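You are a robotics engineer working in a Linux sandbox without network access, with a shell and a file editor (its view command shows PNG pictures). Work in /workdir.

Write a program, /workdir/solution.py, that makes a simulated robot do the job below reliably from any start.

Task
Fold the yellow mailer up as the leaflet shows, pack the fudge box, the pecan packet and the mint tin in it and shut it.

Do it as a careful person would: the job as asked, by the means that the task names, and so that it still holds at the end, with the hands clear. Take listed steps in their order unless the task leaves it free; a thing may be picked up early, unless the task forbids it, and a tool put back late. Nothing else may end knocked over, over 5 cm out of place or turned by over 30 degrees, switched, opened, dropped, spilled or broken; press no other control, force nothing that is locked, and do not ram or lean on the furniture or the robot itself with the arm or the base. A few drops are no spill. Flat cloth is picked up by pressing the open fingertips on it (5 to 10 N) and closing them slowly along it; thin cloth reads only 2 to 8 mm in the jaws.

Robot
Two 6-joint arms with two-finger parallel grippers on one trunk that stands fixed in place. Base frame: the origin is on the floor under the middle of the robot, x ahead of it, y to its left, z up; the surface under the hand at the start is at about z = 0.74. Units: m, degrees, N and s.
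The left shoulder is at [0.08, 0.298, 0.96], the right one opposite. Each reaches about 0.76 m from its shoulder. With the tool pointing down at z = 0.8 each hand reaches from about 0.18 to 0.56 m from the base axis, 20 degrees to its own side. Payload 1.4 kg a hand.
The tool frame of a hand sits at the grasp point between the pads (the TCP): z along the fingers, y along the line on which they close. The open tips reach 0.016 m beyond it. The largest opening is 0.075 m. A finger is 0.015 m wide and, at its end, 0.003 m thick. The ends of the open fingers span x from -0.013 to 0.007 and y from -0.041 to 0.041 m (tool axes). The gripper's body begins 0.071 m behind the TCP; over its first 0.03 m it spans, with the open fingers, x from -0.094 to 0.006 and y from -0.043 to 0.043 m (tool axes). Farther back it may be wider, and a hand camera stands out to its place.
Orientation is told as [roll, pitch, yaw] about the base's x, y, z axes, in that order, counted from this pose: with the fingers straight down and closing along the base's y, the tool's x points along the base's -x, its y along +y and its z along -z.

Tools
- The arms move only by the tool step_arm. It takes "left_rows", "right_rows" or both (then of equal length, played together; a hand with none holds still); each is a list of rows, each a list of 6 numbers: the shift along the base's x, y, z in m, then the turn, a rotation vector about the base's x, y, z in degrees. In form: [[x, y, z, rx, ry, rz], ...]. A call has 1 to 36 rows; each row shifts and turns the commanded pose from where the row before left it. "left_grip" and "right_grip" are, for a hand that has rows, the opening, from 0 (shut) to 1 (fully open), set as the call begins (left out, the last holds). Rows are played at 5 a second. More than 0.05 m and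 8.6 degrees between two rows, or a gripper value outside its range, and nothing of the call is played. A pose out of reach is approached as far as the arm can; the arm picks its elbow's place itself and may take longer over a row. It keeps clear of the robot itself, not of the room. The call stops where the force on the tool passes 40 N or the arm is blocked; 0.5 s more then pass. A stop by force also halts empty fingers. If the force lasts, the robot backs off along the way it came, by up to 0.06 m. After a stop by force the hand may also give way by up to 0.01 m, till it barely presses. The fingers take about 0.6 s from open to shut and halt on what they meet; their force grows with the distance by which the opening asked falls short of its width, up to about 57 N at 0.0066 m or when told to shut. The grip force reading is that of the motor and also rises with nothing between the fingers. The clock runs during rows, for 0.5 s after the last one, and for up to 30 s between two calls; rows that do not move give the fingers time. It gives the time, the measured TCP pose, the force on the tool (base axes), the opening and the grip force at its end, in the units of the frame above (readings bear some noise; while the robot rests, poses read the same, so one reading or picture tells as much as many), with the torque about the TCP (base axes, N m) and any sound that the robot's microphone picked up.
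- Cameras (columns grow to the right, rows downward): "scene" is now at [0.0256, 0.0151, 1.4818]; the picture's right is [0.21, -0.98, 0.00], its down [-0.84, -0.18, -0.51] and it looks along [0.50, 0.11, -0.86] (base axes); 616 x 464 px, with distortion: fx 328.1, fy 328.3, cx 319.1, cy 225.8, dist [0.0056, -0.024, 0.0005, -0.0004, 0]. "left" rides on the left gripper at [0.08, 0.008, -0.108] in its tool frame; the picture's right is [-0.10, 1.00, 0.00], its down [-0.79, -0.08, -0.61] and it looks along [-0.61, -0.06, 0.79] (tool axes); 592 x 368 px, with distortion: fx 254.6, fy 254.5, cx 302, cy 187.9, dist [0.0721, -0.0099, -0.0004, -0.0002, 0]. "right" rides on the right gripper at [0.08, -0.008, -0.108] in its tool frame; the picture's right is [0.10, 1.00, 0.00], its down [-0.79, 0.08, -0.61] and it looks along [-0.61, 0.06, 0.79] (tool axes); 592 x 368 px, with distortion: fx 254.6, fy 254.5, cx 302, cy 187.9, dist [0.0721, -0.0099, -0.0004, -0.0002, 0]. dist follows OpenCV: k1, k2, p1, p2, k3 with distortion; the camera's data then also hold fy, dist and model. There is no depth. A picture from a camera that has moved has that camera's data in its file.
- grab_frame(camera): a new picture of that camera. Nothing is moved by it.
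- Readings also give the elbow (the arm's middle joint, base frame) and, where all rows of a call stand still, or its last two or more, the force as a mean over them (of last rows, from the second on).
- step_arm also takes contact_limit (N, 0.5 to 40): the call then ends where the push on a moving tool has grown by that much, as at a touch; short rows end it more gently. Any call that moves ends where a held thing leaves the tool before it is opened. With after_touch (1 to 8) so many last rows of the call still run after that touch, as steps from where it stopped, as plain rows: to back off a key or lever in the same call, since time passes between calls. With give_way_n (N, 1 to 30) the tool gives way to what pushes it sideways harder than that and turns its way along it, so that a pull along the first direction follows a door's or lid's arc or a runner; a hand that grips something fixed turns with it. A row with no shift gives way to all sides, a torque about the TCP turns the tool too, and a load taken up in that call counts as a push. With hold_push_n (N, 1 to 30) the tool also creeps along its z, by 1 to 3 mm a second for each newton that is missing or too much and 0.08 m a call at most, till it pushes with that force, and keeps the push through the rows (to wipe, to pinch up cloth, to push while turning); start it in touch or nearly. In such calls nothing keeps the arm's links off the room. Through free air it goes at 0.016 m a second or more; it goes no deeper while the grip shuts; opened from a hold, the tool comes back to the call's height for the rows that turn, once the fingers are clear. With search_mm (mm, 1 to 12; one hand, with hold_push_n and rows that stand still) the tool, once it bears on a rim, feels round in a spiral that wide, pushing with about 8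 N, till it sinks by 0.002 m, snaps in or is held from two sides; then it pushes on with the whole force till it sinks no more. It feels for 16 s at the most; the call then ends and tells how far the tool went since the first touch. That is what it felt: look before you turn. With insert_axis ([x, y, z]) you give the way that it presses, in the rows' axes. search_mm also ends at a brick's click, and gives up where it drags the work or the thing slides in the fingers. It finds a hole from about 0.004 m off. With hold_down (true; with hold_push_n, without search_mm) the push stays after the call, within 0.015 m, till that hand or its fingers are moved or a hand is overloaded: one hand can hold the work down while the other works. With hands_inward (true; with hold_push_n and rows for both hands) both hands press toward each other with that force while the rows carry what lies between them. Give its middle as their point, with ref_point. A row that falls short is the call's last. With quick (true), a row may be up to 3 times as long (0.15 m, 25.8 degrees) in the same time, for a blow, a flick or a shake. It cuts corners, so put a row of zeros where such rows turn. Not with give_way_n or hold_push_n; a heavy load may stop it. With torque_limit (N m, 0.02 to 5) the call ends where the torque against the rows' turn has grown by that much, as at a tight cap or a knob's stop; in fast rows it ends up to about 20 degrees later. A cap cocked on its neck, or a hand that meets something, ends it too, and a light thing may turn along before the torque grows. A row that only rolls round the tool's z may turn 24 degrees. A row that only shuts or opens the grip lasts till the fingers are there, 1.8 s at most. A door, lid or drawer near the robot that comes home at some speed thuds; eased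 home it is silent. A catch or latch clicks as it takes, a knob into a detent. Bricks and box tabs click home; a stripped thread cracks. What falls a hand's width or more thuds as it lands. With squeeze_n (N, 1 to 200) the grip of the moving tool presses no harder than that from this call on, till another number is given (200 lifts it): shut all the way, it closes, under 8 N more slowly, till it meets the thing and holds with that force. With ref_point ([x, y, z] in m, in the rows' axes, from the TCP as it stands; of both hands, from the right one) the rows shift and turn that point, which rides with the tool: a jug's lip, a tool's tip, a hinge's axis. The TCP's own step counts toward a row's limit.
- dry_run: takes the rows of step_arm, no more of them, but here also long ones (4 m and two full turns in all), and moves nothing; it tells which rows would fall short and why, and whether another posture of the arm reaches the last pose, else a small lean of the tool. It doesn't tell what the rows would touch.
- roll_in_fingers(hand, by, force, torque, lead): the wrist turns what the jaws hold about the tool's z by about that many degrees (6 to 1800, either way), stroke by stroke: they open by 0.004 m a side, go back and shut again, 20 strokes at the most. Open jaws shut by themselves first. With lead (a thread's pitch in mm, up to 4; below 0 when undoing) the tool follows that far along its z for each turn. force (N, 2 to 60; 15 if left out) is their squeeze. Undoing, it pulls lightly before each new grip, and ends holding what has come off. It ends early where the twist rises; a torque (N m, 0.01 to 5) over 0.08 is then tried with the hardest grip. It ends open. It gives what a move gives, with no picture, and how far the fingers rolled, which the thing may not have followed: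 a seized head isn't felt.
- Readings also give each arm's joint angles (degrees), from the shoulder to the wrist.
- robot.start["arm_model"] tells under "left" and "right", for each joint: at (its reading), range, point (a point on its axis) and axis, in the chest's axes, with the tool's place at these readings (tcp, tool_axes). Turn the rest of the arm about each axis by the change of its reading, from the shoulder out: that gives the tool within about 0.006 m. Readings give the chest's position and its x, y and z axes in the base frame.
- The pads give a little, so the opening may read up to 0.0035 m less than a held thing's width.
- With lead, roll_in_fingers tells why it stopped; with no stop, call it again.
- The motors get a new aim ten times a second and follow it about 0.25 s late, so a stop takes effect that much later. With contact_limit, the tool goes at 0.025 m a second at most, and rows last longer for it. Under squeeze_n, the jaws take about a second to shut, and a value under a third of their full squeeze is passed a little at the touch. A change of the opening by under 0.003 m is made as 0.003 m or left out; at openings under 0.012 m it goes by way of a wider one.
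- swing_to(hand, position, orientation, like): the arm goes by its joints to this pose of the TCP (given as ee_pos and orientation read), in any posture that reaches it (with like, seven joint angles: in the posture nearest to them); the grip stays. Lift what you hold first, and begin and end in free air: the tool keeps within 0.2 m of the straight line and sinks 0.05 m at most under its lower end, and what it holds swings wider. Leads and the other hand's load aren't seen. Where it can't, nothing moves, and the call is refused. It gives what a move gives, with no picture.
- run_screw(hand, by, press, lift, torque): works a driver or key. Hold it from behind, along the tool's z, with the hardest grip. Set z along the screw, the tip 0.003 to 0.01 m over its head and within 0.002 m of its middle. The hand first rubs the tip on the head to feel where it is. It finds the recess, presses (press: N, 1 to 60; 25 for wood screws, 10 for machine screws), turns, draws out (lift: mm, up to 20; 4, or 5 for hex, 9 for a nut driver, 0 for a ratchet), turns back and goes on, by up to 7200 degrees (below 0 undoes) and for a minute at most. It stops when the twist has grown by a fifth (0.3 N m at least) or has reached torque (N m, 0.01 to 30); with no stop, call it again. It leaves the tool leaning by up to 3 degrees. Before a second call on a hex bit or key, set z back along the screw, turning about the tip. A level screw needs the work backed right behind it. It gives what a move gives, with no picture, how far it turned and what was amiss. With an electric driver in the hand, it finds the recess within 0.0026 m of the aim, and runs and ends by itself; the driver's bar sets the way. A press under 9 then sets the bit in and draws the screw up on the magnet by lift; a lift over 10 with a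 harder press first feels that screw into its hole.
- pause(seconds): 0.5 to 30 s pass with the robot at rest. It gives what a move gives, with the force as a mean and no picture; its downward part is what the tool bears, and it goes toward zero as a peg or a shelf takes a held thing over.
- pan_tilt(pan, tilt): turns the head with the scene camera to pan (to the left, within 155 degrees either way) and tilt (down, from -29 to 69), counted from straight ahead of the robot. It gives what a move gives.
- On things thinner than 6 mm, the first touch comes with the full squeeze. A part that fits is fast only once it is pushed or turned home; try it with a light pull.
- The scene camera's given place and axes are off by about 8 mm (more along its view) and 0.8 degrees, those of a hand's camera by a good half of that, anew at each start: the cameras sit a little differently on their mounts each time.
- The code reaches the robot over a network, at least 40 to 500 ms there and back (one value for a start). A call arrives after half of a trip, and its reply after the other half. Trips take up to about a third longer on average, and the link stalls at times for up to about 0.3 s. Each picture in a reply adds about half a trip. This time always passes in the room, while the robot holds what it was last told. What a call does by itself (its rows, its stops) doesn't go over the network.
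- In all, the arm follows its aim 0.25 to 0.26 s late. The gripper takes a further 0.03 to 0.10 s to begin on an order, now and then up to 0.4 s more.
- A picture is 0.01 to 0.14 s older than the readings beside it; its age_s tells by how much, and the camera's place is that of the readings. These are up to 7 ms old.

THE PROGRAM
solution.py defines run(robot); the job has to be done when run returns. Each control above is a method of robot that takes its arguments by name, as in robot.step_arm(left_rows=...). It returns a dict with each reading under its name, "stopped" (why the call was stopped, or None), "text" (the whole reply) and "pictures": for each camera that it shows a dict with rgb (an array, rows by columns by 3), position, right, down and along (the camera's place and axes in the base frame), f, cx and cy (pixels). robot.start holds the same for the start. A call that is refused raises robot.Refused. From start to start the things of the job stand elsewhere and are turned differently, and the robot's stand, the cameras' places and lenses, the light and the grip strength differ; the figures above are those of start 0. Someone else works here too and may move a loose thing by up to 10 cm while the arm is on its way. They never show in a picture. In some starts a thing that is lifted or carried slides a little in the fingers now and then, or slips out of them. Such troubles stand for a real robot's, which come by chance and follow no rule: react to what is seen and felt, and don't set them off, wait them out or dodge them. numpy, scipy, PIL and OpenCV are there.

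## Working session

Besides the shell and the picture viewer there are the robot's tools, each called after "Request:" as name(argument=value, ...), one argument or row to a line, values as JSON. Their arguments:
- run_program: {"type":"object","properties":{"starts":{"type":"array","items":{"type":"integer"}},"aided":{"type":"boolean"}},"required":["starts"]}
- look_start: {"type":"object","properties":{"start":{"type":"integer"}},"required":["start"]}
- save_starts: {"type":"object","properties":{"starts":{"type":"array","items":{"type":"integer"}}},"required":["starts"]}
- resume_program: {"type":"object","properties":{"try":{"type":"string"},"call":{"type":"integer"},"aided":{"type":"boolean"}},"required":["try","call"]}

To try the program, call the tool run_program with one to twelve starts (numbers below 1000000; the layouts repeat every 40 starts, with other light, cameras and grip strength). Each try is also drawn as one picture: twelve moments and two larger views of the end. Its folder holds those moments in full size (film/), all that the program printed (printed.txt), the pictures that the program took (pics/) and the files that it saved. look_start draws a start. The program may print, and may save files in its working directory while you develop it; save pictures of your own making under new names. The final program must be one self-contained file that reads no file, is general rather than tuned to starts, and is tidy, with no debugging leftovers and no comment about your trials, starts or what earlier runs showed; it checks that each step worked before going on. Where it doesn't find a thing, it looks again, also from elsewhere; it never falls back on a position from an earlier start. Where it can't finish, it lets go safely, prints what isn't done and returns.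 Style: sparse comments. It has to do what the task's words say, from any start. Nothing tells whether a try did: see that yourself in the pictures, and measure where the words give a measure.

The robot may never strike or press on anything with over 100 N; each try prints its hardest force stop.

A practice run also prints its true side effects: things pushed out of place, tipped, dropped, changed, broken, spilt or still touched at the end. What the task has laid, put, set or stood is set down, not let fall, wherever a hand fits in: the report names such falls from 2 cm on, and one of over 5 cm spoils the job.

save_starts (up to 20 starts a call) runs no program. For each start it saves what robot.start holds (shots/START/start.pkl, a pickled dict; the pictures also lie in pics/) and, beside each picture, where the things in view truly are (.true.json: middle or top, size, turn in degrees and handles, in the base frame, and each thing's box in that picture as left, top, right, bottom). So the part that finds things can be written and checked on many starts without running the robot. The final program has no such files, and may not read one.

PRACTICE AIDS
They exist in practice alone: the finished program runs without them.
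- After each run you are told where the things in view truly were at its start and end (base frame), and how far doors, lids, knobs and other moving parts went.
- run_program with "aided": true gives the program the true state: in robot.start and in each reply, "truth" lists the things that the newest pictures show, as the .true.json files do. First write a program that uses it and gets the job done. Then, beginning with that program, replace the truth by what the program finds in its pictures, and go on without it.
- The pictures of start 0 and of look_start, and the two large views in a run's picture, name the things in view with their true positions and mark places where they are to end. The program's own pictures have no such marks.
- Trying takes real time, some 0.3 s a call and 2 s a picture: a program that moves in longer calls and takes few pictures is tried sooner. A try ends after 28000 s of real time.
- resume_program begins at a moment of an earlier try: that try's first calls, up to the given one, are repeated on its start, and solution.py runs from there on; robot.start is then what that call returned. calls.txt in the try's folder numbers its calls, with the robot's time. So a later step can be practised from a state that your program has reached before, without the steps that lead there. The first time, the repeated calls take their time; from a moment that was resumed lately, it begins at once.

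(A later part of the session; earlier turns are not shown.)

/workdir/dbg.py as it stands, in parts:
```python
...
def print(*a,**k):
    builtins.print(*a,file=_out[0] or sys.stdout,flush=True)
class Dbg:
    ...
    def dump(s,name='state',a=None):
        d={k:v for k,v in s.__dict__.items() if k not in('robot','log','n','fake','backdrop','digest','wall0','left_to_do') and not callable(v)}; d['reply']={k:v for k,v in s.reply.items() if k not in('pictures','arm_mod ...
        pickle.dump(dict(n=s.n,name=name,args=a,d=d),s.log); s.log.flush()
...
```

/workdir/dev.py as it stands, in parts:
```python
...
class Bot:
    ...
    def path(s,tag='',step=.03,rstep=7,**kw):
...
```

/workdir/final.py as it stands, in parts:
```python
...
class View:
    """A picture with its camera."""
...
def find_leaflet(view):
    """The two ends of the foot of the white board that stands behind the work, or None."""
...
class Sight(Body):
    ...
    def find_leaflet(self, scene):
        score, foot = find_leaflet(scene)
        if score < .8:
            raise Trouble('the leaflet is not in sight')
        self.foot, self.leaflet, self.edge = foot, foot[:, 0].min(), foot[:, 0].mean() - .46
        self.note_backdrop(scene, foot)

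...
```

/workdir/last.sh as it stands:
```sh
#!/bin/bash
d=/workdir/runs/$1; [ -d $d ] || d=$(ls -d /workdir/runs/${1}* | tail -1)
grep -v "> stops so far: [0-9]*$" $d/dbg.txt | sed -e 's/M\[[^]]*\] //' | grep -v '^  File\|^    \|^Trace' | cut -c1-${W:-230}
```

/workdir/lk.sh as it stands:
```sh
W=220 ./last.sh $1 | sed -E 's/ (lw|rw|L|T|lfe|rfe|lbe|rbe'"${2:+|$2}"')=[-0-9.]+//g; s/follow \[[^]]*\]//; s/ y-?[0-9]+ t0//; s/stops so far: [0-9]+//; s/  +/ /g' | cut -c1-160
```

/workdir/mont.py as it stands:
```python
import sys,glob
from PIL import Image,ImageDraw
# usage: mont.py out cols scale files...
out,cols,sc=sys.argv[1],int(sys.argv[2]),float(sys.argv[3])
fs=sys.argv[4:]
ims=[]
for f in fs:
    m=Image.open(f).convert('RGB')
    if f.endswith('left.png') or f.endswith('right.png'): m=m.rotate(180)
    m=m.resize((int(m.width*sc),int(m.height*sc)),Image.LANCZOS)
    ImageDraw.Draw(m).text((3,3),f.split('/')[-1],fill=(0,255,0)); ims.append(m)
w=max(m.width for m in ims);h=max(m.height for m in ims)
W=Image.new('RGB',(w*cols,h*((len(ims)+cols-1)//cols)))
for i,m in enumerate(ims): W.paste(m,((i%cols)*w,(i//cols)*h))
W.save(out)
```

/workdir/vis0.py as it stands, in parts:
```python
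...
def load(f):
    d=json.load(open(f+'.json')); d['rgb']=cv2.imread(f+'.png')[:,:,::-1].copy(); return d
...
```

```bash
cd /workdir && for r in 29 33; do ./lk.sh 115_start$r | grep -E 'SURVEY|lead|see q|let go|top|back|STEP' | cut -c1-120 | awk 'NR<=34' | grep -v 'moved [01]/' ; echo; done; ./lk.sh 115_start39 | head -22 | cut -c1-110; python3 mont.py tmp/a.png 3 0.8 $(ls runs/115_start29/pics/*_scene.png | tail -1) $(ls runs/115_start33/pics/*_scene.png | tail -1) runs/115_start39/pics/003_scene.png
```

```text
[1] 1s STEP survey
[34] 61s SURVEY gauge [1.86 2.27 0. ] [0.98] foot [ 0.6 -0.28 0.64 0.1 ]
[34] 61s STEP clear_table
[84] 138s STEP raise_wall front
[84] 138s lead [9. 4.45] [ 0.39 -0.05 145. ] right right back ear -18 1
[122] see q0.99 err(-0.4,0.4,-0.4) moved 4/1 | 
[130] let go r[97 81 35] e[-4 0 -5] F[-4 0 1] w1.9/59 | 
[135] see q0.98 err(-0.3,-0.6,-0.8) moved 7/0 rbe~47 | 
[135] 242s lead [ 0. -19.99] [ 0.41 0.06 145. ] left right back ear 0 -1
[141] let go l[91 84 32] e[1 0 -2] F[-1 2 0] w2.2/59 | 
[146] see q0.98 err(0.3,-1.4,-0.5) moved 6/1 rbe~47 | 
[186] top r[-112 -16 29] e[-6 -11 -5] F[-4 2 10] w2.2/59 | y98 t1 F=140 ro=-2 
[187] back r[-118 -57 37] e[-2 -2 -1] F[1 -1 0] w1.9/59 | y64 t2 F=81 lo=2 
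[187] let go r[-118 -57 37] e[-2 -2 -1] F[1 -1 0] w1.9/59 | y64 t2 F=81 lo=2 
[192] see q0.98 err(-0.1,-1.4,0.0) moved 10/2 rbe~45 | F=72 
[192] 358s STEP raise_wall back
[192] 358s lead [15. 4.16] [ 0.32 0.05 37.7 ] right front -18 1
[198] let go r[37 -54 49] e[0 -4 -2] F[0 2 1] w2.6/59 | F=84 
[203] see q0.98 err(0.8,0.5,-0.9) moved 6/0 rbe~44 | F=72 
[203] 384s lead [13. -0.8] [ 0.3 0.05 23.5 ] right front 18 1
[209] let go r[41 -61 47] e[2 3 0] F[1 2 0] w2.6/59 | F=85 
[214] see q0.98 err(-0.2,0.6,-0.8) moved 6/1 rbe~45 | F=73 

[1] 1s STEP survey
[38] 73s SURVEY gauge [ 5.91 -0.99 0. ] [-0.5] foot [ 0.71 -0.2 0.62 0.17]
[38] 73s STEP clear_table
[88] 160s STEP raise_wall front
[88] 160s lead [9. 5.28] [ 0.39 0.05 -145. ] left left back ear -18 1
[112] let go l[-106 79 45] e[14 2 -14] F[1 0 3] w2.2/57 | 
[117] see q0.98 err(-0.2,-0.0,-0.0) moved 9/-1 lbe~49 | 
[117] 225s lead [ 0. -19.97] [ 0.42 -0.06 -145. ] right left back ear 0 -1
[123] let go r[-92 85 31] e[-1 -1 -1] F[1 2 0] w2.2/56 | 
[128] see q0.98 err(-0.1,-0.3,0.4) moved 7/-0 lbe~47 | 
[131] see q0.98 err(0.9,-1.4,0.6) moved 2/0 lbe~47 | 
[146] see q0.98 err(-0.5,0.4,-0.1) moved 2/0 lbe~48 | 
[154] top l[114 -15 29] e[5 -13 -4] F[2 2 9] w2.2/57 | y84 t2 F=141 lo=-2 ro=1 
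[155] back l[118 -55 37] e[1 -4 -1] F[-1 -1 0] w2.2/57 | F=82 
[155] let go l[118 -55 37] e[1 -4 -1] F[-1 -1 0] w2.2/57 | F=82 
[160] see q0.98 err(-0.2,-0.1,-0.0) moved 13/2 lbe~47 | F=74 
[160] 322s STEP raise_wall back
[160] 322s lead [15. 6.94] [ 0.34 -0.05 -35.98] left front -18 1
[166] let go l[-39 -54 48] e[2 -4 0] F[1 2 0] w2.5/57 | F=84 
[171] see q0.98 err(0.9,0.1,-0.2) moved 9/0 lbe~45 | F=74 
[171] 350s lead [7. 4.44] [ 0.32 -0.05 6.7 ] right front -18 -1
[173] see q0.46 err(13.9,15.6,-60.1) moved 20/-60 lbe~45 | F=74 
[180] let go r[37 -56 47] e[0 -2 0] F[-1 1 1] w2.5/57 | F=83 

[1] 1s STEP survey
[36] 71s SURVEY gauge [1.08 8.11 0. ] [1.12] foot [ 0.58 -0.31 0.66 0.07]
[36] 71s STEP clear_table
[37] see q0.97 err(0.0,-0.1,-0.0) moved 0/-0 | 
[38] item mint tin 2.30 [ 0.26 -0.195] 100 err[-2. 2.] 0 tilt 0
[38] item pecan packet -0.00 [ 0.125 -0.606] -10 err[ -62. -815.] -75 tilt 0
[38] item fudge box 2.36 [0.296 0.307] 0 err[-0. -3.] 3 tilt 0
[41] item pecan packet -0.00 [ 0.125 -0.606] -10 err[ -62. -815.] -75 tilt 0
[44] item pecan packet -0.00 [ 0.125 -0.606] -10 err[ -62. -815.] -75 tilt 0
[47] item pecan packet -0.00 [ 0.125 -0.606] -10 err[ -62. -815.] -75 tilt 0
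[50] item pecan packet -0.00 [ 0.125 -0.606] -10 err[ -62. -815.] -75 tilt 0
[50] 101s TROUBLE clear_table the pecan packet is not in sight spot
[52] see q0.97 err(-0.0,-0.1,-0.0) moved 0/-0 | 
[52] 102s STEP clear_table
[53] see q0.97 err(0.1,-0.1,-0.0) moved 0/0 | 
[54] item mint tin 2.28 [ 0.26 -0.195] 100 err[-2. 2.] 0 tilt 0
[54] item pecan packet -0.00 [ 0.125 -0.606] -10 err[ -62. -815.] -75 tilt 0
[54] item fudge box 2.34 [0.296 0.307] 0 err[-0. -3.] 3 tilt 0
[57] item pecan packet -0.00 [ 0.125 -0.606] -10 err[ -62. -815.] -75 tilt 0
[60] item pecan packet -0.00 [ 0.125 -0.606] -10 err[ -62. -815.] -75 tilt 0
[63] item pecan packet -0.00 [ 0.125 -0.606] -10 err[ -62. -815.] -75 tilt 0
[66] item pecan packet -0.00 [ 0.125 -0.606] -10 err[ -62. -815.] -75 tilt 0
```

View /workdir/tmp/a.png

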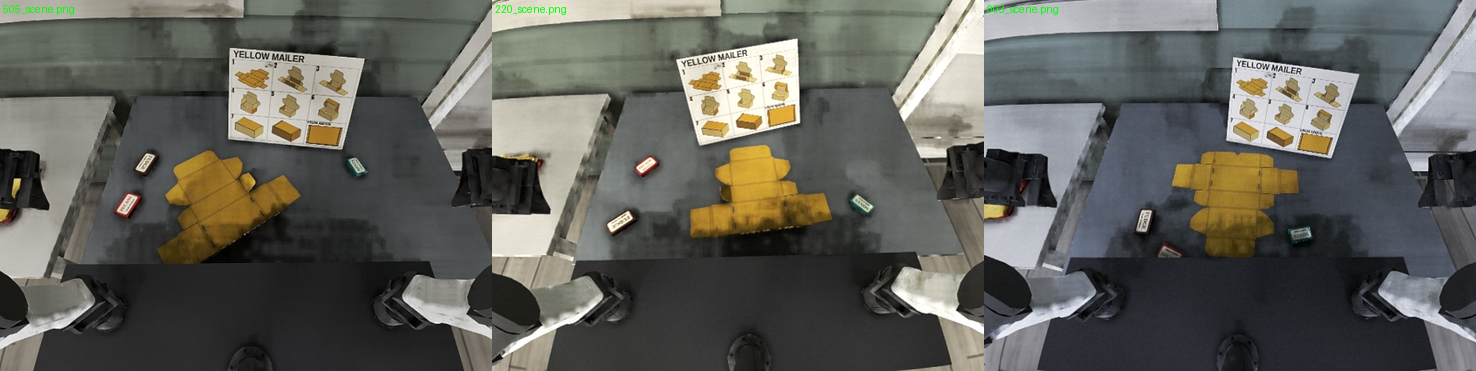

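```bash
cd /workdir && cat fake.py; (timeout 550 python3 fake.py $(seq 0 19) 2>&1 | grep -E '^[0-9]+ ' > tmp/f1.txt &  timeout 550 python3 fake.py $(seq 20 39) 2>&1 | grep -E '^[0-9]+ ' > tmp/f2.txt; wait); cat tmp/f1.txt tmp/f2.txt | sed -E 's/park [a-z]+ \[[^]]*\];//g' | cut -c1-110
```

```text
import pickle,numpy as np,json,glob
from dev import *
class Fake:
    fake=True
    class Refused(Exception): pass
    def __init__(s,start=0):
        s.n=start; s.start=pickle.load(open(f'/workdir/shots/{start}/start.pkl','rb')); s.last=dict(s.start)
        s.K={h:Kin(s.start,h) for h in H}; s.q={h:s.K[h].q0.copy() for h in H}
        s.c={h:list(s.K[h].fk(s.q[h])) for h in H}; s.t=0; s.T={}; import core; s.C={h:core.Chain(s.start,h) for h in H}
        for f in glob.glob(f'/workdir/shots/{start}/pics/*.true.json'):
            for t in json.load(open(f))['things']: s.T[t['name']]=t
    def rep(s):
        r=dict(s.last); r['stopped']=None; r['text']='heard: click'; r['time']=s.t
        for h in H:
            p,R=s.K[h].fk(s.q[h]); r[h+'_ee_pos']=list(p); r[h+'_orientation']=list(R2ori(R))
            a=np.zeros(7); a[J]=np.degrees(s.q[h]); r[h+'_joint angles']=list(a)
        s.last=r; return r
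    def step_arm(s,**k):
        for h in H:
            if h+'_grip' in k:
                assert 0<=k[h+'_grip']<=1
                s.last[h+'_grip_width']=max(.009,.075*k[h+'_grip']); s.last[h+'_gripper_force']=5
            for row in k.get(h+'_rows',[]):
                s.c[h]=[s.c[h][0]+row[:3],Rot.from_rotvec(row[3:],degrees=True).as_matrix()@s.c[h][1]]
                s.q[h]=s.C[h].solve(s.c[h][0]+s.c[h][1]@TIP,s.c[h][1],s.q[h])[0]
        s.t+=.5+.2*max(len(k.get(h+'_rows',[])) for h in H)
        return s.rep()
    def grab_frame(s,camera): return dict(pictures={camera:s.start['pictures'][camera]},text='')
    def swing_to(s,**k): s.t+=.9; return s.rep()
    def pause(s,seconds): s.t+=seconds; return s.rep()
    def pan_tilt(s,**k): return s.rep()
def blind(start,quiet=True):
    """The whole job with perfect, made-up perception: finds reach and code errors."""
    import job,pack,sight,dbg,io,contextlib,os
    from core import np,turn,Z
    f=Fake(start); os.chdir('/workdir/tmp')
    class B(dbg.Dbg,job.Job):
        def survey(s):
            s.away(); m=f.T['yellow mailer']; s.t,s.R=np.array([*m['centre'][:2],.74]),turn(Z,m['yaw'])
            x=FOOT[start]; s.foot=np.array([[x,-.1,.74],[x,.28,.74]]); s.leaflet=x-.02; s.edge=x-.46; s.surveyed()
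            s.items={n:(np.array([*f.T[n]['centre'][:2],.74]),f.T[n]['yaw']) for n in pack.ITEMS if n in f.T}
        def locate(s): return 0
        def glance(s): return sight.Shape.__new__(type('S',(sight.Shape,),dict(t=s.t,yaw=s.yaw()))),1
        def look(s,c): return None
        def spot(s,*n): pass
        def check_load(s,*a): pass
        def see_lid(s):
            tip,R=s.vantage('right',s.point('right',40,-20,70),s.vector('right',*sight.slope(70,0)),s.vector('right',1,0,0),.14); c=s.point('right',135,-130,170); s.play({'right':s.glide('right',c,R)}); s.move('right',(tip,),(c,)); s.lids=getattr(s,'lids',0)+1; s.angles['lid'],s.angles['flap']=[(70,20),(40,52),(68,100),(90,90)][s.lids-1]; return s.angles['lid'],s.angles['flap']
        def say(s,*a): pass
        def packed(s,n,f): return n in s.__dict__.setdefault('laid',set()) or s.laid.add(n)
        def rake(s,n):
            super().rake(n); m,y=s.items[n]; w=(np.array([.42,np.sign(m[1])*.3,.74])-m); s.items[n]=m+w*min(1,.09/np.linalg.norm(w)),y; s.digest.append('rake '+n)
        def park(s,n): super().park(n); s.digest.append(f'park {n[:4]} {s.items[n][0][:2].round(2)}')
        def lead(s,w): super().lead(w); s.digest.append('lead')
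    pack.find_item=lambda v,n,m,r,yaws,*a:(2,m,np.mean(yaws))
    b=B(f); b.dinit(); o=io.StringIO()
    with contextlib.redirect_stdout(o): b.guarded(b.work)
    if not quiet: print('\n'.join(l for l in o.getvalue().split('\n') if 'click' not in l))
    print(start,f'{f.t:.0f}s',b.n,'; '.join(x[:130] for x in b.digest if 'END' not in x))
FOOT=dict(enumerate([.72,.72,.7,.75,.69,.72,.73,.78,.7,.72,.74,.62,.76,.76,.7,.74,.72,.68,.68,.68,.7,.76,.7,.75,.74,.81,.76,.72,.74,.68,.66,.7,.64,.66,.69,.79,.68,.72,.7,.62]))
if __name__=='__main__':
    import sys
    a=[int(x) for x in sys.argv[1:]] or range(40)
    for n in a: blind(n,len(a)>1)
0 811s 446   lead; lead; lead; lead; park fudg [0.32 0.4 ]
1 770s 422   lead; lead; lead
2 771s 427   lead; lead; park fudg [0.32 0.34]
3 770s 422  lead; lead; lead
4 745s 412   lead; lead
5 795s 432   lead; lead; lead; lead
6 788s 431   lead; lead; lead; lead
7 765s 427    lead; lead
8 746s 411   lead; lead
9 732s 400  lead; lead
10 813s 442   lead; lead; lead; rake fudge box; park fudg [0.52 0.26]
11 774s 426   lead; lead; park mint [ 0.3  -0.42]
12 780s 435    lead; lead; lead
13 772s 422  lead; lead; lead
14 792s 432   lead; lead; lead; lead
15 800s 435  lead; lead; lead; lead; rake pecan packet; park peca [0.5 0.3]
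16 765s 417  lead; lead; lead; lead
17 727s 404   lead
18 762s 416  lead; lead; lead; lead
19 740s 407  lead; lead; lead
20 723s 397  lead; lead
21 779s 423  lead; lead; lead
22 726s 399  lead; lead
23 818s 451   lead; lead; lead; park fudg [0.35 0.36]
24 824s 451 rake pecan packet;    lead; lead; lead; lead
25 883s 471 rake mint tin;  rake pecan packet; rake pecan packet;  lead; lead; lead; rake fudge box; park fudg
26 771s 422  lead; lead; lead
27 780s 435    lead; lead; lead
28 741s 407  lead; lead; lead
29 802s 445    lead; lead; lead; lead
30 805s 445    lead; lead; lead; lead
31 733s 399  lead; lead
32 750s 412   lead; lead
33 802s 444    lead; lead; lead; lead
34 761s 425    lead; lead
35 817s 444    lead; lead; lead; lead
36 746s 413   lead; lead
37 773s 427    lead; lead
38 763s 426   lead; lead; park mint [ 0.3 -0.4]
39 787s 432  rake pecan packet;   lead; lead
```

```bash
cd /workdir && cat > tmp/feet.py <<'E'
import sys; sys.path.insert(0,'/workdir')
from dbg import *
from job import *
F={}
for n in range(40):
    s=pickle.load(open(f'shots/{n}/start.pkl','rb')); v=View(s['pictures']['scene'])
    score,foot=find_leaflet(v); src='pic%.1f'%score
    for d in sorted(glob.glob(f'runs/1*_start{n}/dbg.txt')):
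        m=re.search(r'SURVEY.*foot \[(.*)\]',open(d).read())
        if m: f=np.array(m[1].split(),float).reshape(2,2); src='run (pic %s)'%foot[:,:2].ravel().round(2) if np.abs(f-foot[:,:2]).max()>.04 else 'run'; foot2=np.c_[f,[.74,.74]]
    F[n]=foot2 if src.startswith('run') else foot
    print(n,F[n][:,:2].ravel().round(2),src,end=' | ' if n%3<2 else '\n')
pickle.dump(F,open('tmp/feet.pkl','wb'))
E
python3 tmp/feet.py
```

```text
0 [0.72 0.1  0.68 0.47] pic1.6
1 [ 0.75 -0.07  0.75  0.31] run (pic [0.54 0.12 0.47 0.5 ])
2 [ 0.69 -0.02  0.62  0.35] run (pic [ 0.72 -0.09  0.66  0.28])
3 [ 0.79 -0.06  0.71  0.31] pic1.6
4 [ 0.66 -0.2   0.69  0.18] run (pic [ 0.67 -0.04  0.71  0.33])
5 [ 0.75 -0.13  0.68  0.25] run (pic [0.65 0.11 0.49 0.46])
6 [ 0.68 -0.25  0.76  0.13] run (pic [ 0.7  -0.17  0.76  0.2 ])
7 [ 0.83 -0.25  0.74  0.12] pic1.3
8 [ 0.65 -0.27  0.67  0.11] run (pic [ 0.47 -0.43  0.63 -0.09])
9 [ 0.71 -0.23  0.71  0.15] run (pic [ 0.47 -0.25  0.62  0.09])
10 [ 0.76 -0.11  0.73  0.27] run (pic [ 0.76 -0.06  0.72  0.32])
11 [ 0.64 -0.17  0.68  0.21] run (pic [0.66 0.01 0.5  0.36])
12 [ 0.77 -0.16  0.75  0.22] run
13 [ 0.79 -0.28  0.79  0.1 ] run (pic [ 0.94 -0.3   0.9   0.07])
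14 [ 0.68 -0.39  0.68 -0.01] run
15 [ 0.65 -0.16  0.72  0.21] run (pic [ 0.49 -0.41  0.65 -0.06])
16 [ 0.72 -0.22  0.77  0.16] run (pic [ 0.59 -0.39  0.74 -0.04])
17 [ 0.69 -0.07  0.72  0.31] run (pic [ 0.48 -0.41  0.64 -0.06])
18 [ 0.63 -0.08  0.68  0.3 ] run
19 [ 0.7  -0.26  0.7   0.12] run (pic [ 0.69 -0.17  0.67  0.21])
20 [ 0.7  -0.08  0.7   0.3 ] run (pic [ 0.49 -0.38  0.65 -0.03])
21 [ 0.76 -0.03  0.76  0.35] run (pic [0.78 0.03 0.75 0.41])
22 [0.66 0.05 0.66 0.43] run (pic [ 0.5  -0.5   0.63 -0.15])
23 [ 0.75 -0.08  0.75  0.3 ] run
24 [ 0.74 -0.22  0.74  0.16] run (pic [ 0.74 -0.28  0.74  0.1 ])
25 [ 0.84 -0.13  0.8   0.24] run
26 [ 0.74 -0.24  0.77  0.14] run (pic [ 0.99 -0.29  0.84  0.05])
27 [ 0.69 -0.33  0.77  0.04] run (pic [ 0.68 -0.23  0.76  0.14])
28 [ 0.72 -0.15  0.81  0.22] run
29 [ 0.6  -0.28  0.64  0.1 ] run (pic [0.64 0.08 0.48 0.43])
30 [ 0.64 -0.19  0.72  0.19] run (pic [ 0.62 -0.23  0.68  0.14])
31 [ 0.68 -0.22  0.71  0.16] run
32 [ 0.66 -0.04  0.63  0.34] run (pic [ 0.66 -0.13  0.63  0.25])
33 [ 0.71 -0.2   0.62  0.17] run (pic [ 0.7  -0.13  0.6   0.24])
34 [ 0.66 -0.25  0.7   0.12] run (pic [ 0.69 -0.15  0.69  0.23])
35 [ 0.79 -0.05  0.77  0.33] run
36 [ 0.86 -0.27  0.86  0.11] pic1.2
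37 [ 0.73 -0.33  0.74  0.05] pic0.9
38 [ 0.7  -0.18  0.7   0.2 ] pic1.9
39 [ 0.58 -0.31  0.66  0.07] run (pic [ 0.55 -0.38  0.64 -0.01])
```

```bash
cd /workdir && ls runs/115_start39/pics | grep -E 'left|right' | grep png | sed -n 12,20p | tr '\n' ' '; python3 - <<'E'
import pickle,cv2,numpy as np,glob
fs=[f for n in (40,41,43,44,46,47,49,50) for f in glob.glob(f'/workdir/runs/115_start39/p{n:03d}_*.pkl')]
print(fs)
ims=[pickle.load(open(f,'rb'))['rgb'][...,::-1] for f in fs][:4]
cv2.imwrite('/workdir/tmp/a.png',np.vstack([np.hstack(ims[:2]),np.hstack(ims[2:4])]))
E
```

```text
040_right.png 048_left.png 052_right.png 056_left.png 060_right.png 067_left.png 072_right.png 076_left.png 079_right.png ['/workdir/runs/115_start39/p040_left.pkl', '/workdir/runs/115_start39/p043_right.pkl', '/workdir/runs/115_start39/p046_left.pkl', '/workdir/runs/115_start39/p049_right.pkl']
```

View /workdir/tmp/a.png

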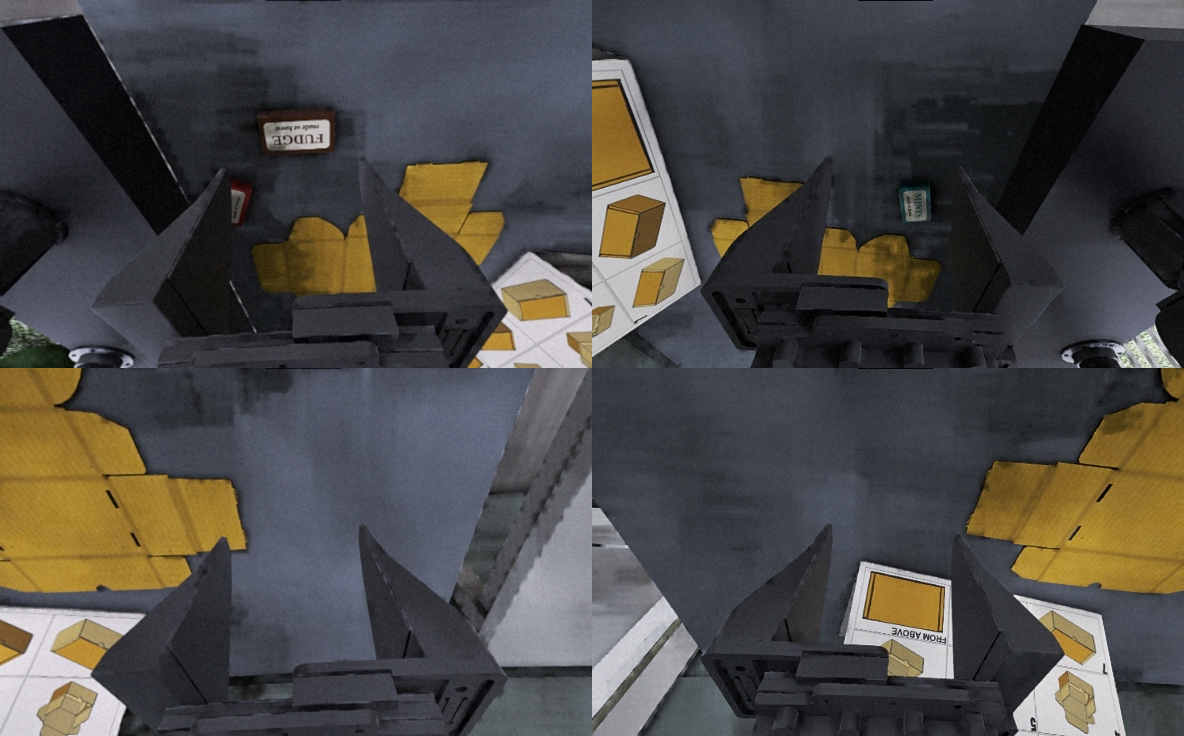

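```bash
cd /workdir && wc -l core.py see.py sight.py steps.py pack.py job.py dbg.py fake.py full.py build.py && cat job.py
```

```text
   296 core.py
   329 see.py
   175 sight.py
   610 steps.py
   208 pack.py
   235 job.py
    92 dbg.py
    64 fake.py
     6 full.py
    14 build.py
  2029 total
from pack import *


def wing_grip(hand, bent, lid, lean=54):
    s = SIGN[hand]
    R, t = fold({'back': 89, 'lid': lid, hand + ' wing': bent})[hand + ' wing']
    return MM * (t + R @ [120 * s, 186, 0]), hand_axes(R @ (s * X * cos(lean) + Y * sin(lean)), -R @ Y), R[:, 2]


def outside(panel, x, depth, lid, flap=0):
    """A point on the outer face of the lid or its flap, so far from the crease, and the way into that face."""
    R, t = fold({'back': 89, 'lid': lid, 'flap': flap})[panel]
    return MM * (t + R @ [x, PANELS[panel][1][1] + depth, -2.5]), R[:, 2]


class Job(Packer):
    def __init__(self, robot):
        super().__init__(robot)
        self.holder, self.items, self.shunned, self.left_to_do = None, {}, set(), []

    def both(self, ways, hold=0, step=.03, **options):
        self.play({h: self.trace(h, way, step) for h, way in ways.items()}, hold, **options)

    def leave_wing(self, hand, width):
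        self.move(hand, (None, None, 0 * Z), grip=width / .075, hold=3)
        tip, R = self.arm[hand].place()
        tip = tip - .035 * R[:, 2]
        self.move(hand, (tip,), (tip + self.vector(hand, .06, .005, .01),), (self.point(hand, 200, -50, 150), self.axes(hand, 45, -50)), step=.02)

    def fold_wings(self):
        """Folds both wings in, brings the lid down till they are in the box, and creases it."""
        def wing(hand, bent, lid):
            tip, R, inward = wing_grip(hand, bent, lid)
            if hand == LEFT and bent > 55:
                R = turn(unit(np.cross(inward, -R[:, 2])), (bent - 55) * .68) @ R
                tip = tip + .0085 * unit(R[:, 1] * (R[:, 1] @ inward))
            return *self.placed((tip, R)), self.R @ inward * bent * .03 - 1.5 * Z

        def on_lid(lid, push):
            tip, inward = outside('flap', -20, 22, lid)
            return *self.placed((tip, hand_axes(slope(55, 180), -X))), push * self.R @ inward
        self.centre()
        start = [*[self.angles[h + ' wing'] for h in HANDS], self.angles['lid']]
        grips = {h: wing(h, start[k], start[2])[:2] for k, h in enumerate(HANDS)}
        self.approach(lambda: {h: self.swing(h, tip, R, -.06 * R[:, 2]) for h, (tip, R) in grips.items()}, left_grip=.5, right_grip=.5)
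        self.both({h: [grips[h]] for h in HANDS}, 1, .012)
        self.both({h: [(None,)] for h in HANDS}, 4, left_grip=0, right_grip=0, squeeze_n=200)
        self.say('pinched', *HANDS)
        for hand in HANDS:
            self.check_hold(hand, hand + ' wing')
        self.doubts.update({'left wing': 30, 'right wing': 30, 'lid': 20})
        for stages, options in (([start, (54, 54, 0)], {}), ([(56, 56, 0), (97, 93, 0)], {'left_grip': .02 / .075}), ([(97, 93, 0), (97, 93, 42)], {})):
            self.both({h: [wing(h, stage[k], stage[2]) for stage in between(stages, (5, 5, 3))] for k, h in enumerate(HANDS)}, 1, **options)
            self.say('folded', *HANDS)
        self.press(RIGHT, 1.5)
        self.leave_wing(LEFT, .03)
        tip, R, inward = on_lid(40, 1)
        self.move(LEFT, (self.point(LEFT, 170, 0, 200), R), (tip - .025 * inward,), grip=0)
        self.move(LEFT, on_lid(40, 0), on_lid(43, 1), step=.008, hold=1)
        self.say('on', *HANDS)
        self.leave_wing(RIGHT, .018)
        self.move(LEFT, *[on_lid(lid, lid / 50) for lid in range(48, 89, 5)], on_lid(88, 2.5), hold=2)
        self.say('down', LEFT)
        self.move(LEFT, *[on_lid(lid, 0) for lid in range(83, 30, -7)], (self.point(LEFT, 150, 0, 200),))
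        self.expect('lid', 62, 5)
        for hand in HANDS:
            self.expect(hand + ' wing', 88, 30)
        self.away()
        self.locate()
        self.say('wings')
        for hand in HANDS:
            if self.angles[hand + ' wing'] < 55:
                raise Trouble(f'the {hand} wing is not in the box')
            self.expect(hand + ' wing', 88)

    def brace(self):
        """Plants the left fingertips on the table behind the box, as a stop for it."""
        tip, R = self.placed((MM * np.array([30, 87, 3]), hand_axes(slope(50, 182), -X)))
        self.hover(LEFT, tip, R, 0, self.vector(LEFT, -.006, .02, .1))
        self.move(LEFT, (tip + self.vector(LEFT, -.006, .012, .022), R), (tip + self.vector(LEFT, -.006, -.005, .02),), step=.015)
        self.move(LEFT, (tip,), *[(None, None, -push * Z) for push in range(1, 6)], (None, None, -12 * Z), step=.004, hold=1)
        self.say('planted', LEFT)
        self.move(LEFT, (None, None, self.vector(LEFT, 0, -2, -15)), hold=1)
        self.holder = LEFT

    def see_lid(self):
        """Finds the angles of the lid and its flap from the side."""
        tip, R = self.vantage(RIGHT, self.point(RIGHT, 40, -20, 70), self.vector(RIGHT, *slope(70, 0)), self.vector(RIGHT, 1, 0, 0), .14)
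        corner = self.point(RIGHT, 135, -130, 170)
        self.play({RIGHT: self.glide(RIGHT, corner, R)})
        self.move(RIGHT, (tip,), grip=1, hold=1)
        self.settle(RIGHT)
        view = self.look(RIGHT)
        self.move(RIGHT, (corner,))
        view.hide_hand(view.tip, view.tool, self.width(RIGHT))
        evidence, box = view.evidence(), Shape(view, self.t, self.yaw(), self.angles)
        fits = [box.changed(angles={'lid': lid, 'flap': flap}).slid(evidence, 16) for lid in range(24, 93, 4) for flap in range(0, 111, 10)]
        shape = max(fits, key=lambda fit: fit[0])[1]
        shape = shape.fitted(shape.angles, {'lid': 3, 'flap': 6})
        share = shape.score(evidence) / (evidence[cv2.dilate(shape.mask(), np.ones((61, 61))) > 0] > 0).sum()
        self.note('lid', shape.angles['lid'], shape.angles['flap'], self.R.T @ (shape.t - self.t) * 1000, shape.yaw - self.yaw(), share)
        self.say('looked')
        for panel in ('lid', 'flap'):
            self.expect(panel, shape.angles[panel], 15)
        if share < .65 or apart(shape, self.t, self.yaw()) > 35:
            raise Moved('the box has moved')
        self.t = self.t + self.R[:, 1] * ((shape.t - self.t) @ self.R[:, 1])
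        return self.angles['lid'], self.angles['flap']

    def in_front(self, y, z, push=0, down=0):
        return self.point(RIGHT, -12, y, z), self.axes(RIGHT, 47, -44, (-1, -.5, 0)), self.vector(RIGHT, 0, push, -down)

    def on_flap(self, lid, flap, push=0):
        """The right fingertips on the flap's outer face, pushing into it."""
        _, y, z = outside('flap', 0, 43, lid, flap)[0] / MM
        return self.in_front(y + 3 * cos(lid + flap), z + 1, -push * cos(lid + flap), push * sin(lid + flap))

    def bend_flap(self):
        """Bends the flat flap by pressing it down over the front wall."""
        lid = self.angles['lid']
        self.hover(RIGHT, *self.on_flap(lid, -15)[:2], 0, .03 * Z)
        self.move(RIGHT, *[self.on_flap(*stage) for stage in between([(lid, -15, 0), (lid, 0, 1), (86, 0, 1.5), (86, 20, 3.5), (84, 60, 5.5)], (4, 7, 2))], hold=1)
        self.say('bent', *HANDS)
        self.move(RIGHT, self.in_front(-110, 75), self.in_front(-135, 100), step=.015)
        self.expect('lid', 68)
        self.expect('flap', 21)

    def crease_flap(self):
        """Catches the flap's edge on the back of the fingers and pushes it well in, which leaves it bent by half and the lid high."""
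        _, y, z = outside('flap', 0, 58, self.angles['lid'], self.angles['flap'])[0] / MM
        z -= 24
        self.hover(RIGHT, *self.in_front(y - 26, z)[:2], 0, self.vector(RIGHT, .02, -.01, .05))
        self.move(RIGHT, self.in_front(y - 26, z), self.in_front(y - 8, z), step=.015)
        self.say('before', RIGHT)
        stages = between([(y - 8, z, 0), (y - 4, z - 3, 3), (max(y, -100), 64, 6), (-78, 64, 6), (-64, 72, 5), (-54, 73, 5)], (7, 10, 3))
        self.follow(RIGHT, [self.in_front(*stage) for stage in stages])
        self.move(RIGHT, self.in_front(-73, 92, 3), self.in_front(-85, 116), self.in_front(-120, 125), step=.008)

    def astride(self, y, z, push=0, down=0, roll=21):
        """Open jaws over the flap's crease, placed by the fingertip that is in front."""
        across = np.array([0, cos(roll), sin(roll)])
        R = hand_axes(self.R @ (np.cross(X, across) * cos(32) + X * sin(32)), self.R @ X)
        return self.point(RIGHT, *([18, y + 1, z + 4] + 27 * across)), R, self.vector(RIGHT, 0, push, -down)

    def tuck_flap(self):
        """One finger pushes the bent flap in over the front wall while the other brings the lid down."""
        def on_face(lid, flap, push=0, depth=44):
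            return self.astride(*outside('flap', 0, depth, lid, flap)[0][1:] / MM, push, push / 2)
        lid, flap = self.angles['lid'], self.angles['flap']
        self.hover(RIGHT, *on_face(lid, flap - 25)[:2], .054, self.vector(RIGHT, .01, -.01, .03))
        self.move(RIGHT, on_face(lid, flap - 25), on_face(lid, flap - 8), step=.01)
        self.say('before', RIGHT)
        stages = between([(lid, flap - 8, 0, 44), (lid + 2, flap + 15, 1, 43), (50, 92, 3, 38), (51, 116, 3.5, 36)], (4, 10, 5, 5))
        inside = (-37, 88, 3.5, 2), (-39, 81, 3.5, 2.5), (-41, 77, 3.5, 3.5), (-45, 75, 3, 6), (-50, 74, 2, 8, 15), (-55, 74, 1, 8, 8)
        self.follow(RIGHT, [*[on_face(*stage) for stage in stages], *[self.astride(*stage) for stage in inside]])
        self.lift(RIGHT, self.vector(RIGHT, .008, -.008, .015), self.vector(RIGHT, .06, -.035, .085))

    def press_lid(self):
        at = self.in_front
        self.hover(RIGHT, *at(-28, 135)[:2], 0, 0)
        self.move(RIGHT, at(-30, 100, 0, 2), at(-34, 70, 0, 5), at(-34, 70, 0, 12), step=.008, hold=3)
        self.say('shut', *HANDS)
        down = self.tip(RIGHT)[2] < TABLE + .071
        self.lift(RIGHT, .01 * Z, .07 * Z)
        return down

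    def shut(self):
        self.brace()
        down = False
        for _ in range(12):
            lid, flap = self.see_lid()
            if down and lid > 80 and flap > 45:
                break
            step = self.press_lid if flap > (62 if lid > 76 else 80) else self.bend_flap if flap < 10 else self.tuck_flap if flap > 40 and lid < 61 else self.crease_flap
            down = step()
        else:
            raise Trouble('the flap does not go in')
        self.lift(LEFT, self.vector(LEFT, .03, .01, .1))
        self.holder = None
        self.away()

    def recover(self):
        """Sets down what a hand still carries, lets go of everything and takes the hands away."""
        low = [hand for hand in HANDS if self.tip(hand)[2] < .97]
        loaded, self.loaded, self.holder = self.loaded, False, None
        for hand in low:
            if loaded and self.width(hand) > .038 and self.reply[hand + '_gripper_force'] > 5:
                self.arm[hand].q = self.arm[hand].joints(self.reply)
                with suppress(Trouble):
                    self.move(hand, ([*self.tip(hand)[:2], TABLE + .008], None, 0 * Z), step=.005, contact_limit=8)
        self.withdraw(*low)
        self.away()

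    def insist(self, step, *args, tries=5):
        for attempt in range(tries):
            try:
                if attempt and step != self.survey:
                    self.locate()
                self.note('STEP', step.__name__, *args)
                return step(*args)
            except Trouble as trouble:
                self.note('TROUBLE', step.__name__, trouble, self.where())
                if attempt == tries - 1 or isinstance(trouble, Hopeless):
                    raise
                self.recover()

    def work(self):
        floors = 2 * HALF + np.cumsum([0] + [size[2] for size in ITEMS.values()])
        self.left_to_do = [
            ('find the mailer', self.survey),
            ('make room for it', self.clear_table),
            *[(f'raise the {wall} wall', self.raise_wall, wall) for wall in ('front', 'back')],
            *[(f'fold the {side} ears in', self.fold_ears, side) for side in HANDS],
            ('lock the left side', self.fold_left_side),
            ('lock the right side', self.fold_right_side),
            ('bring the box within reach', self.centre),
            *[(f'pack the {name}', self.pack, name, floor) for name, floor in zip(ITEMS, floors)],
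            ('fold the wings in', self.fold_wings),
            ('tuck the flap in and shut the lid', self.shut)]
        self.call('pan_tilt', pan=0, tilt=60)
        while self.left_to_do:
            self.insist(*self.left_to_do[0][1:])
            del self.left_to_do[0]


def run(robot):
    job = Job(robot)
    try:
        job.work()
    except Exception as trouble:
        with suppress(Trouble, robot.Refused):
            job.recover()
        print(f'Stopped: {trouble}. Not done: ' + ', '.join(step[0] for step in job.left_to_do) + '.')
    else:
        print('The mailer is folded, packed and shut.')
```

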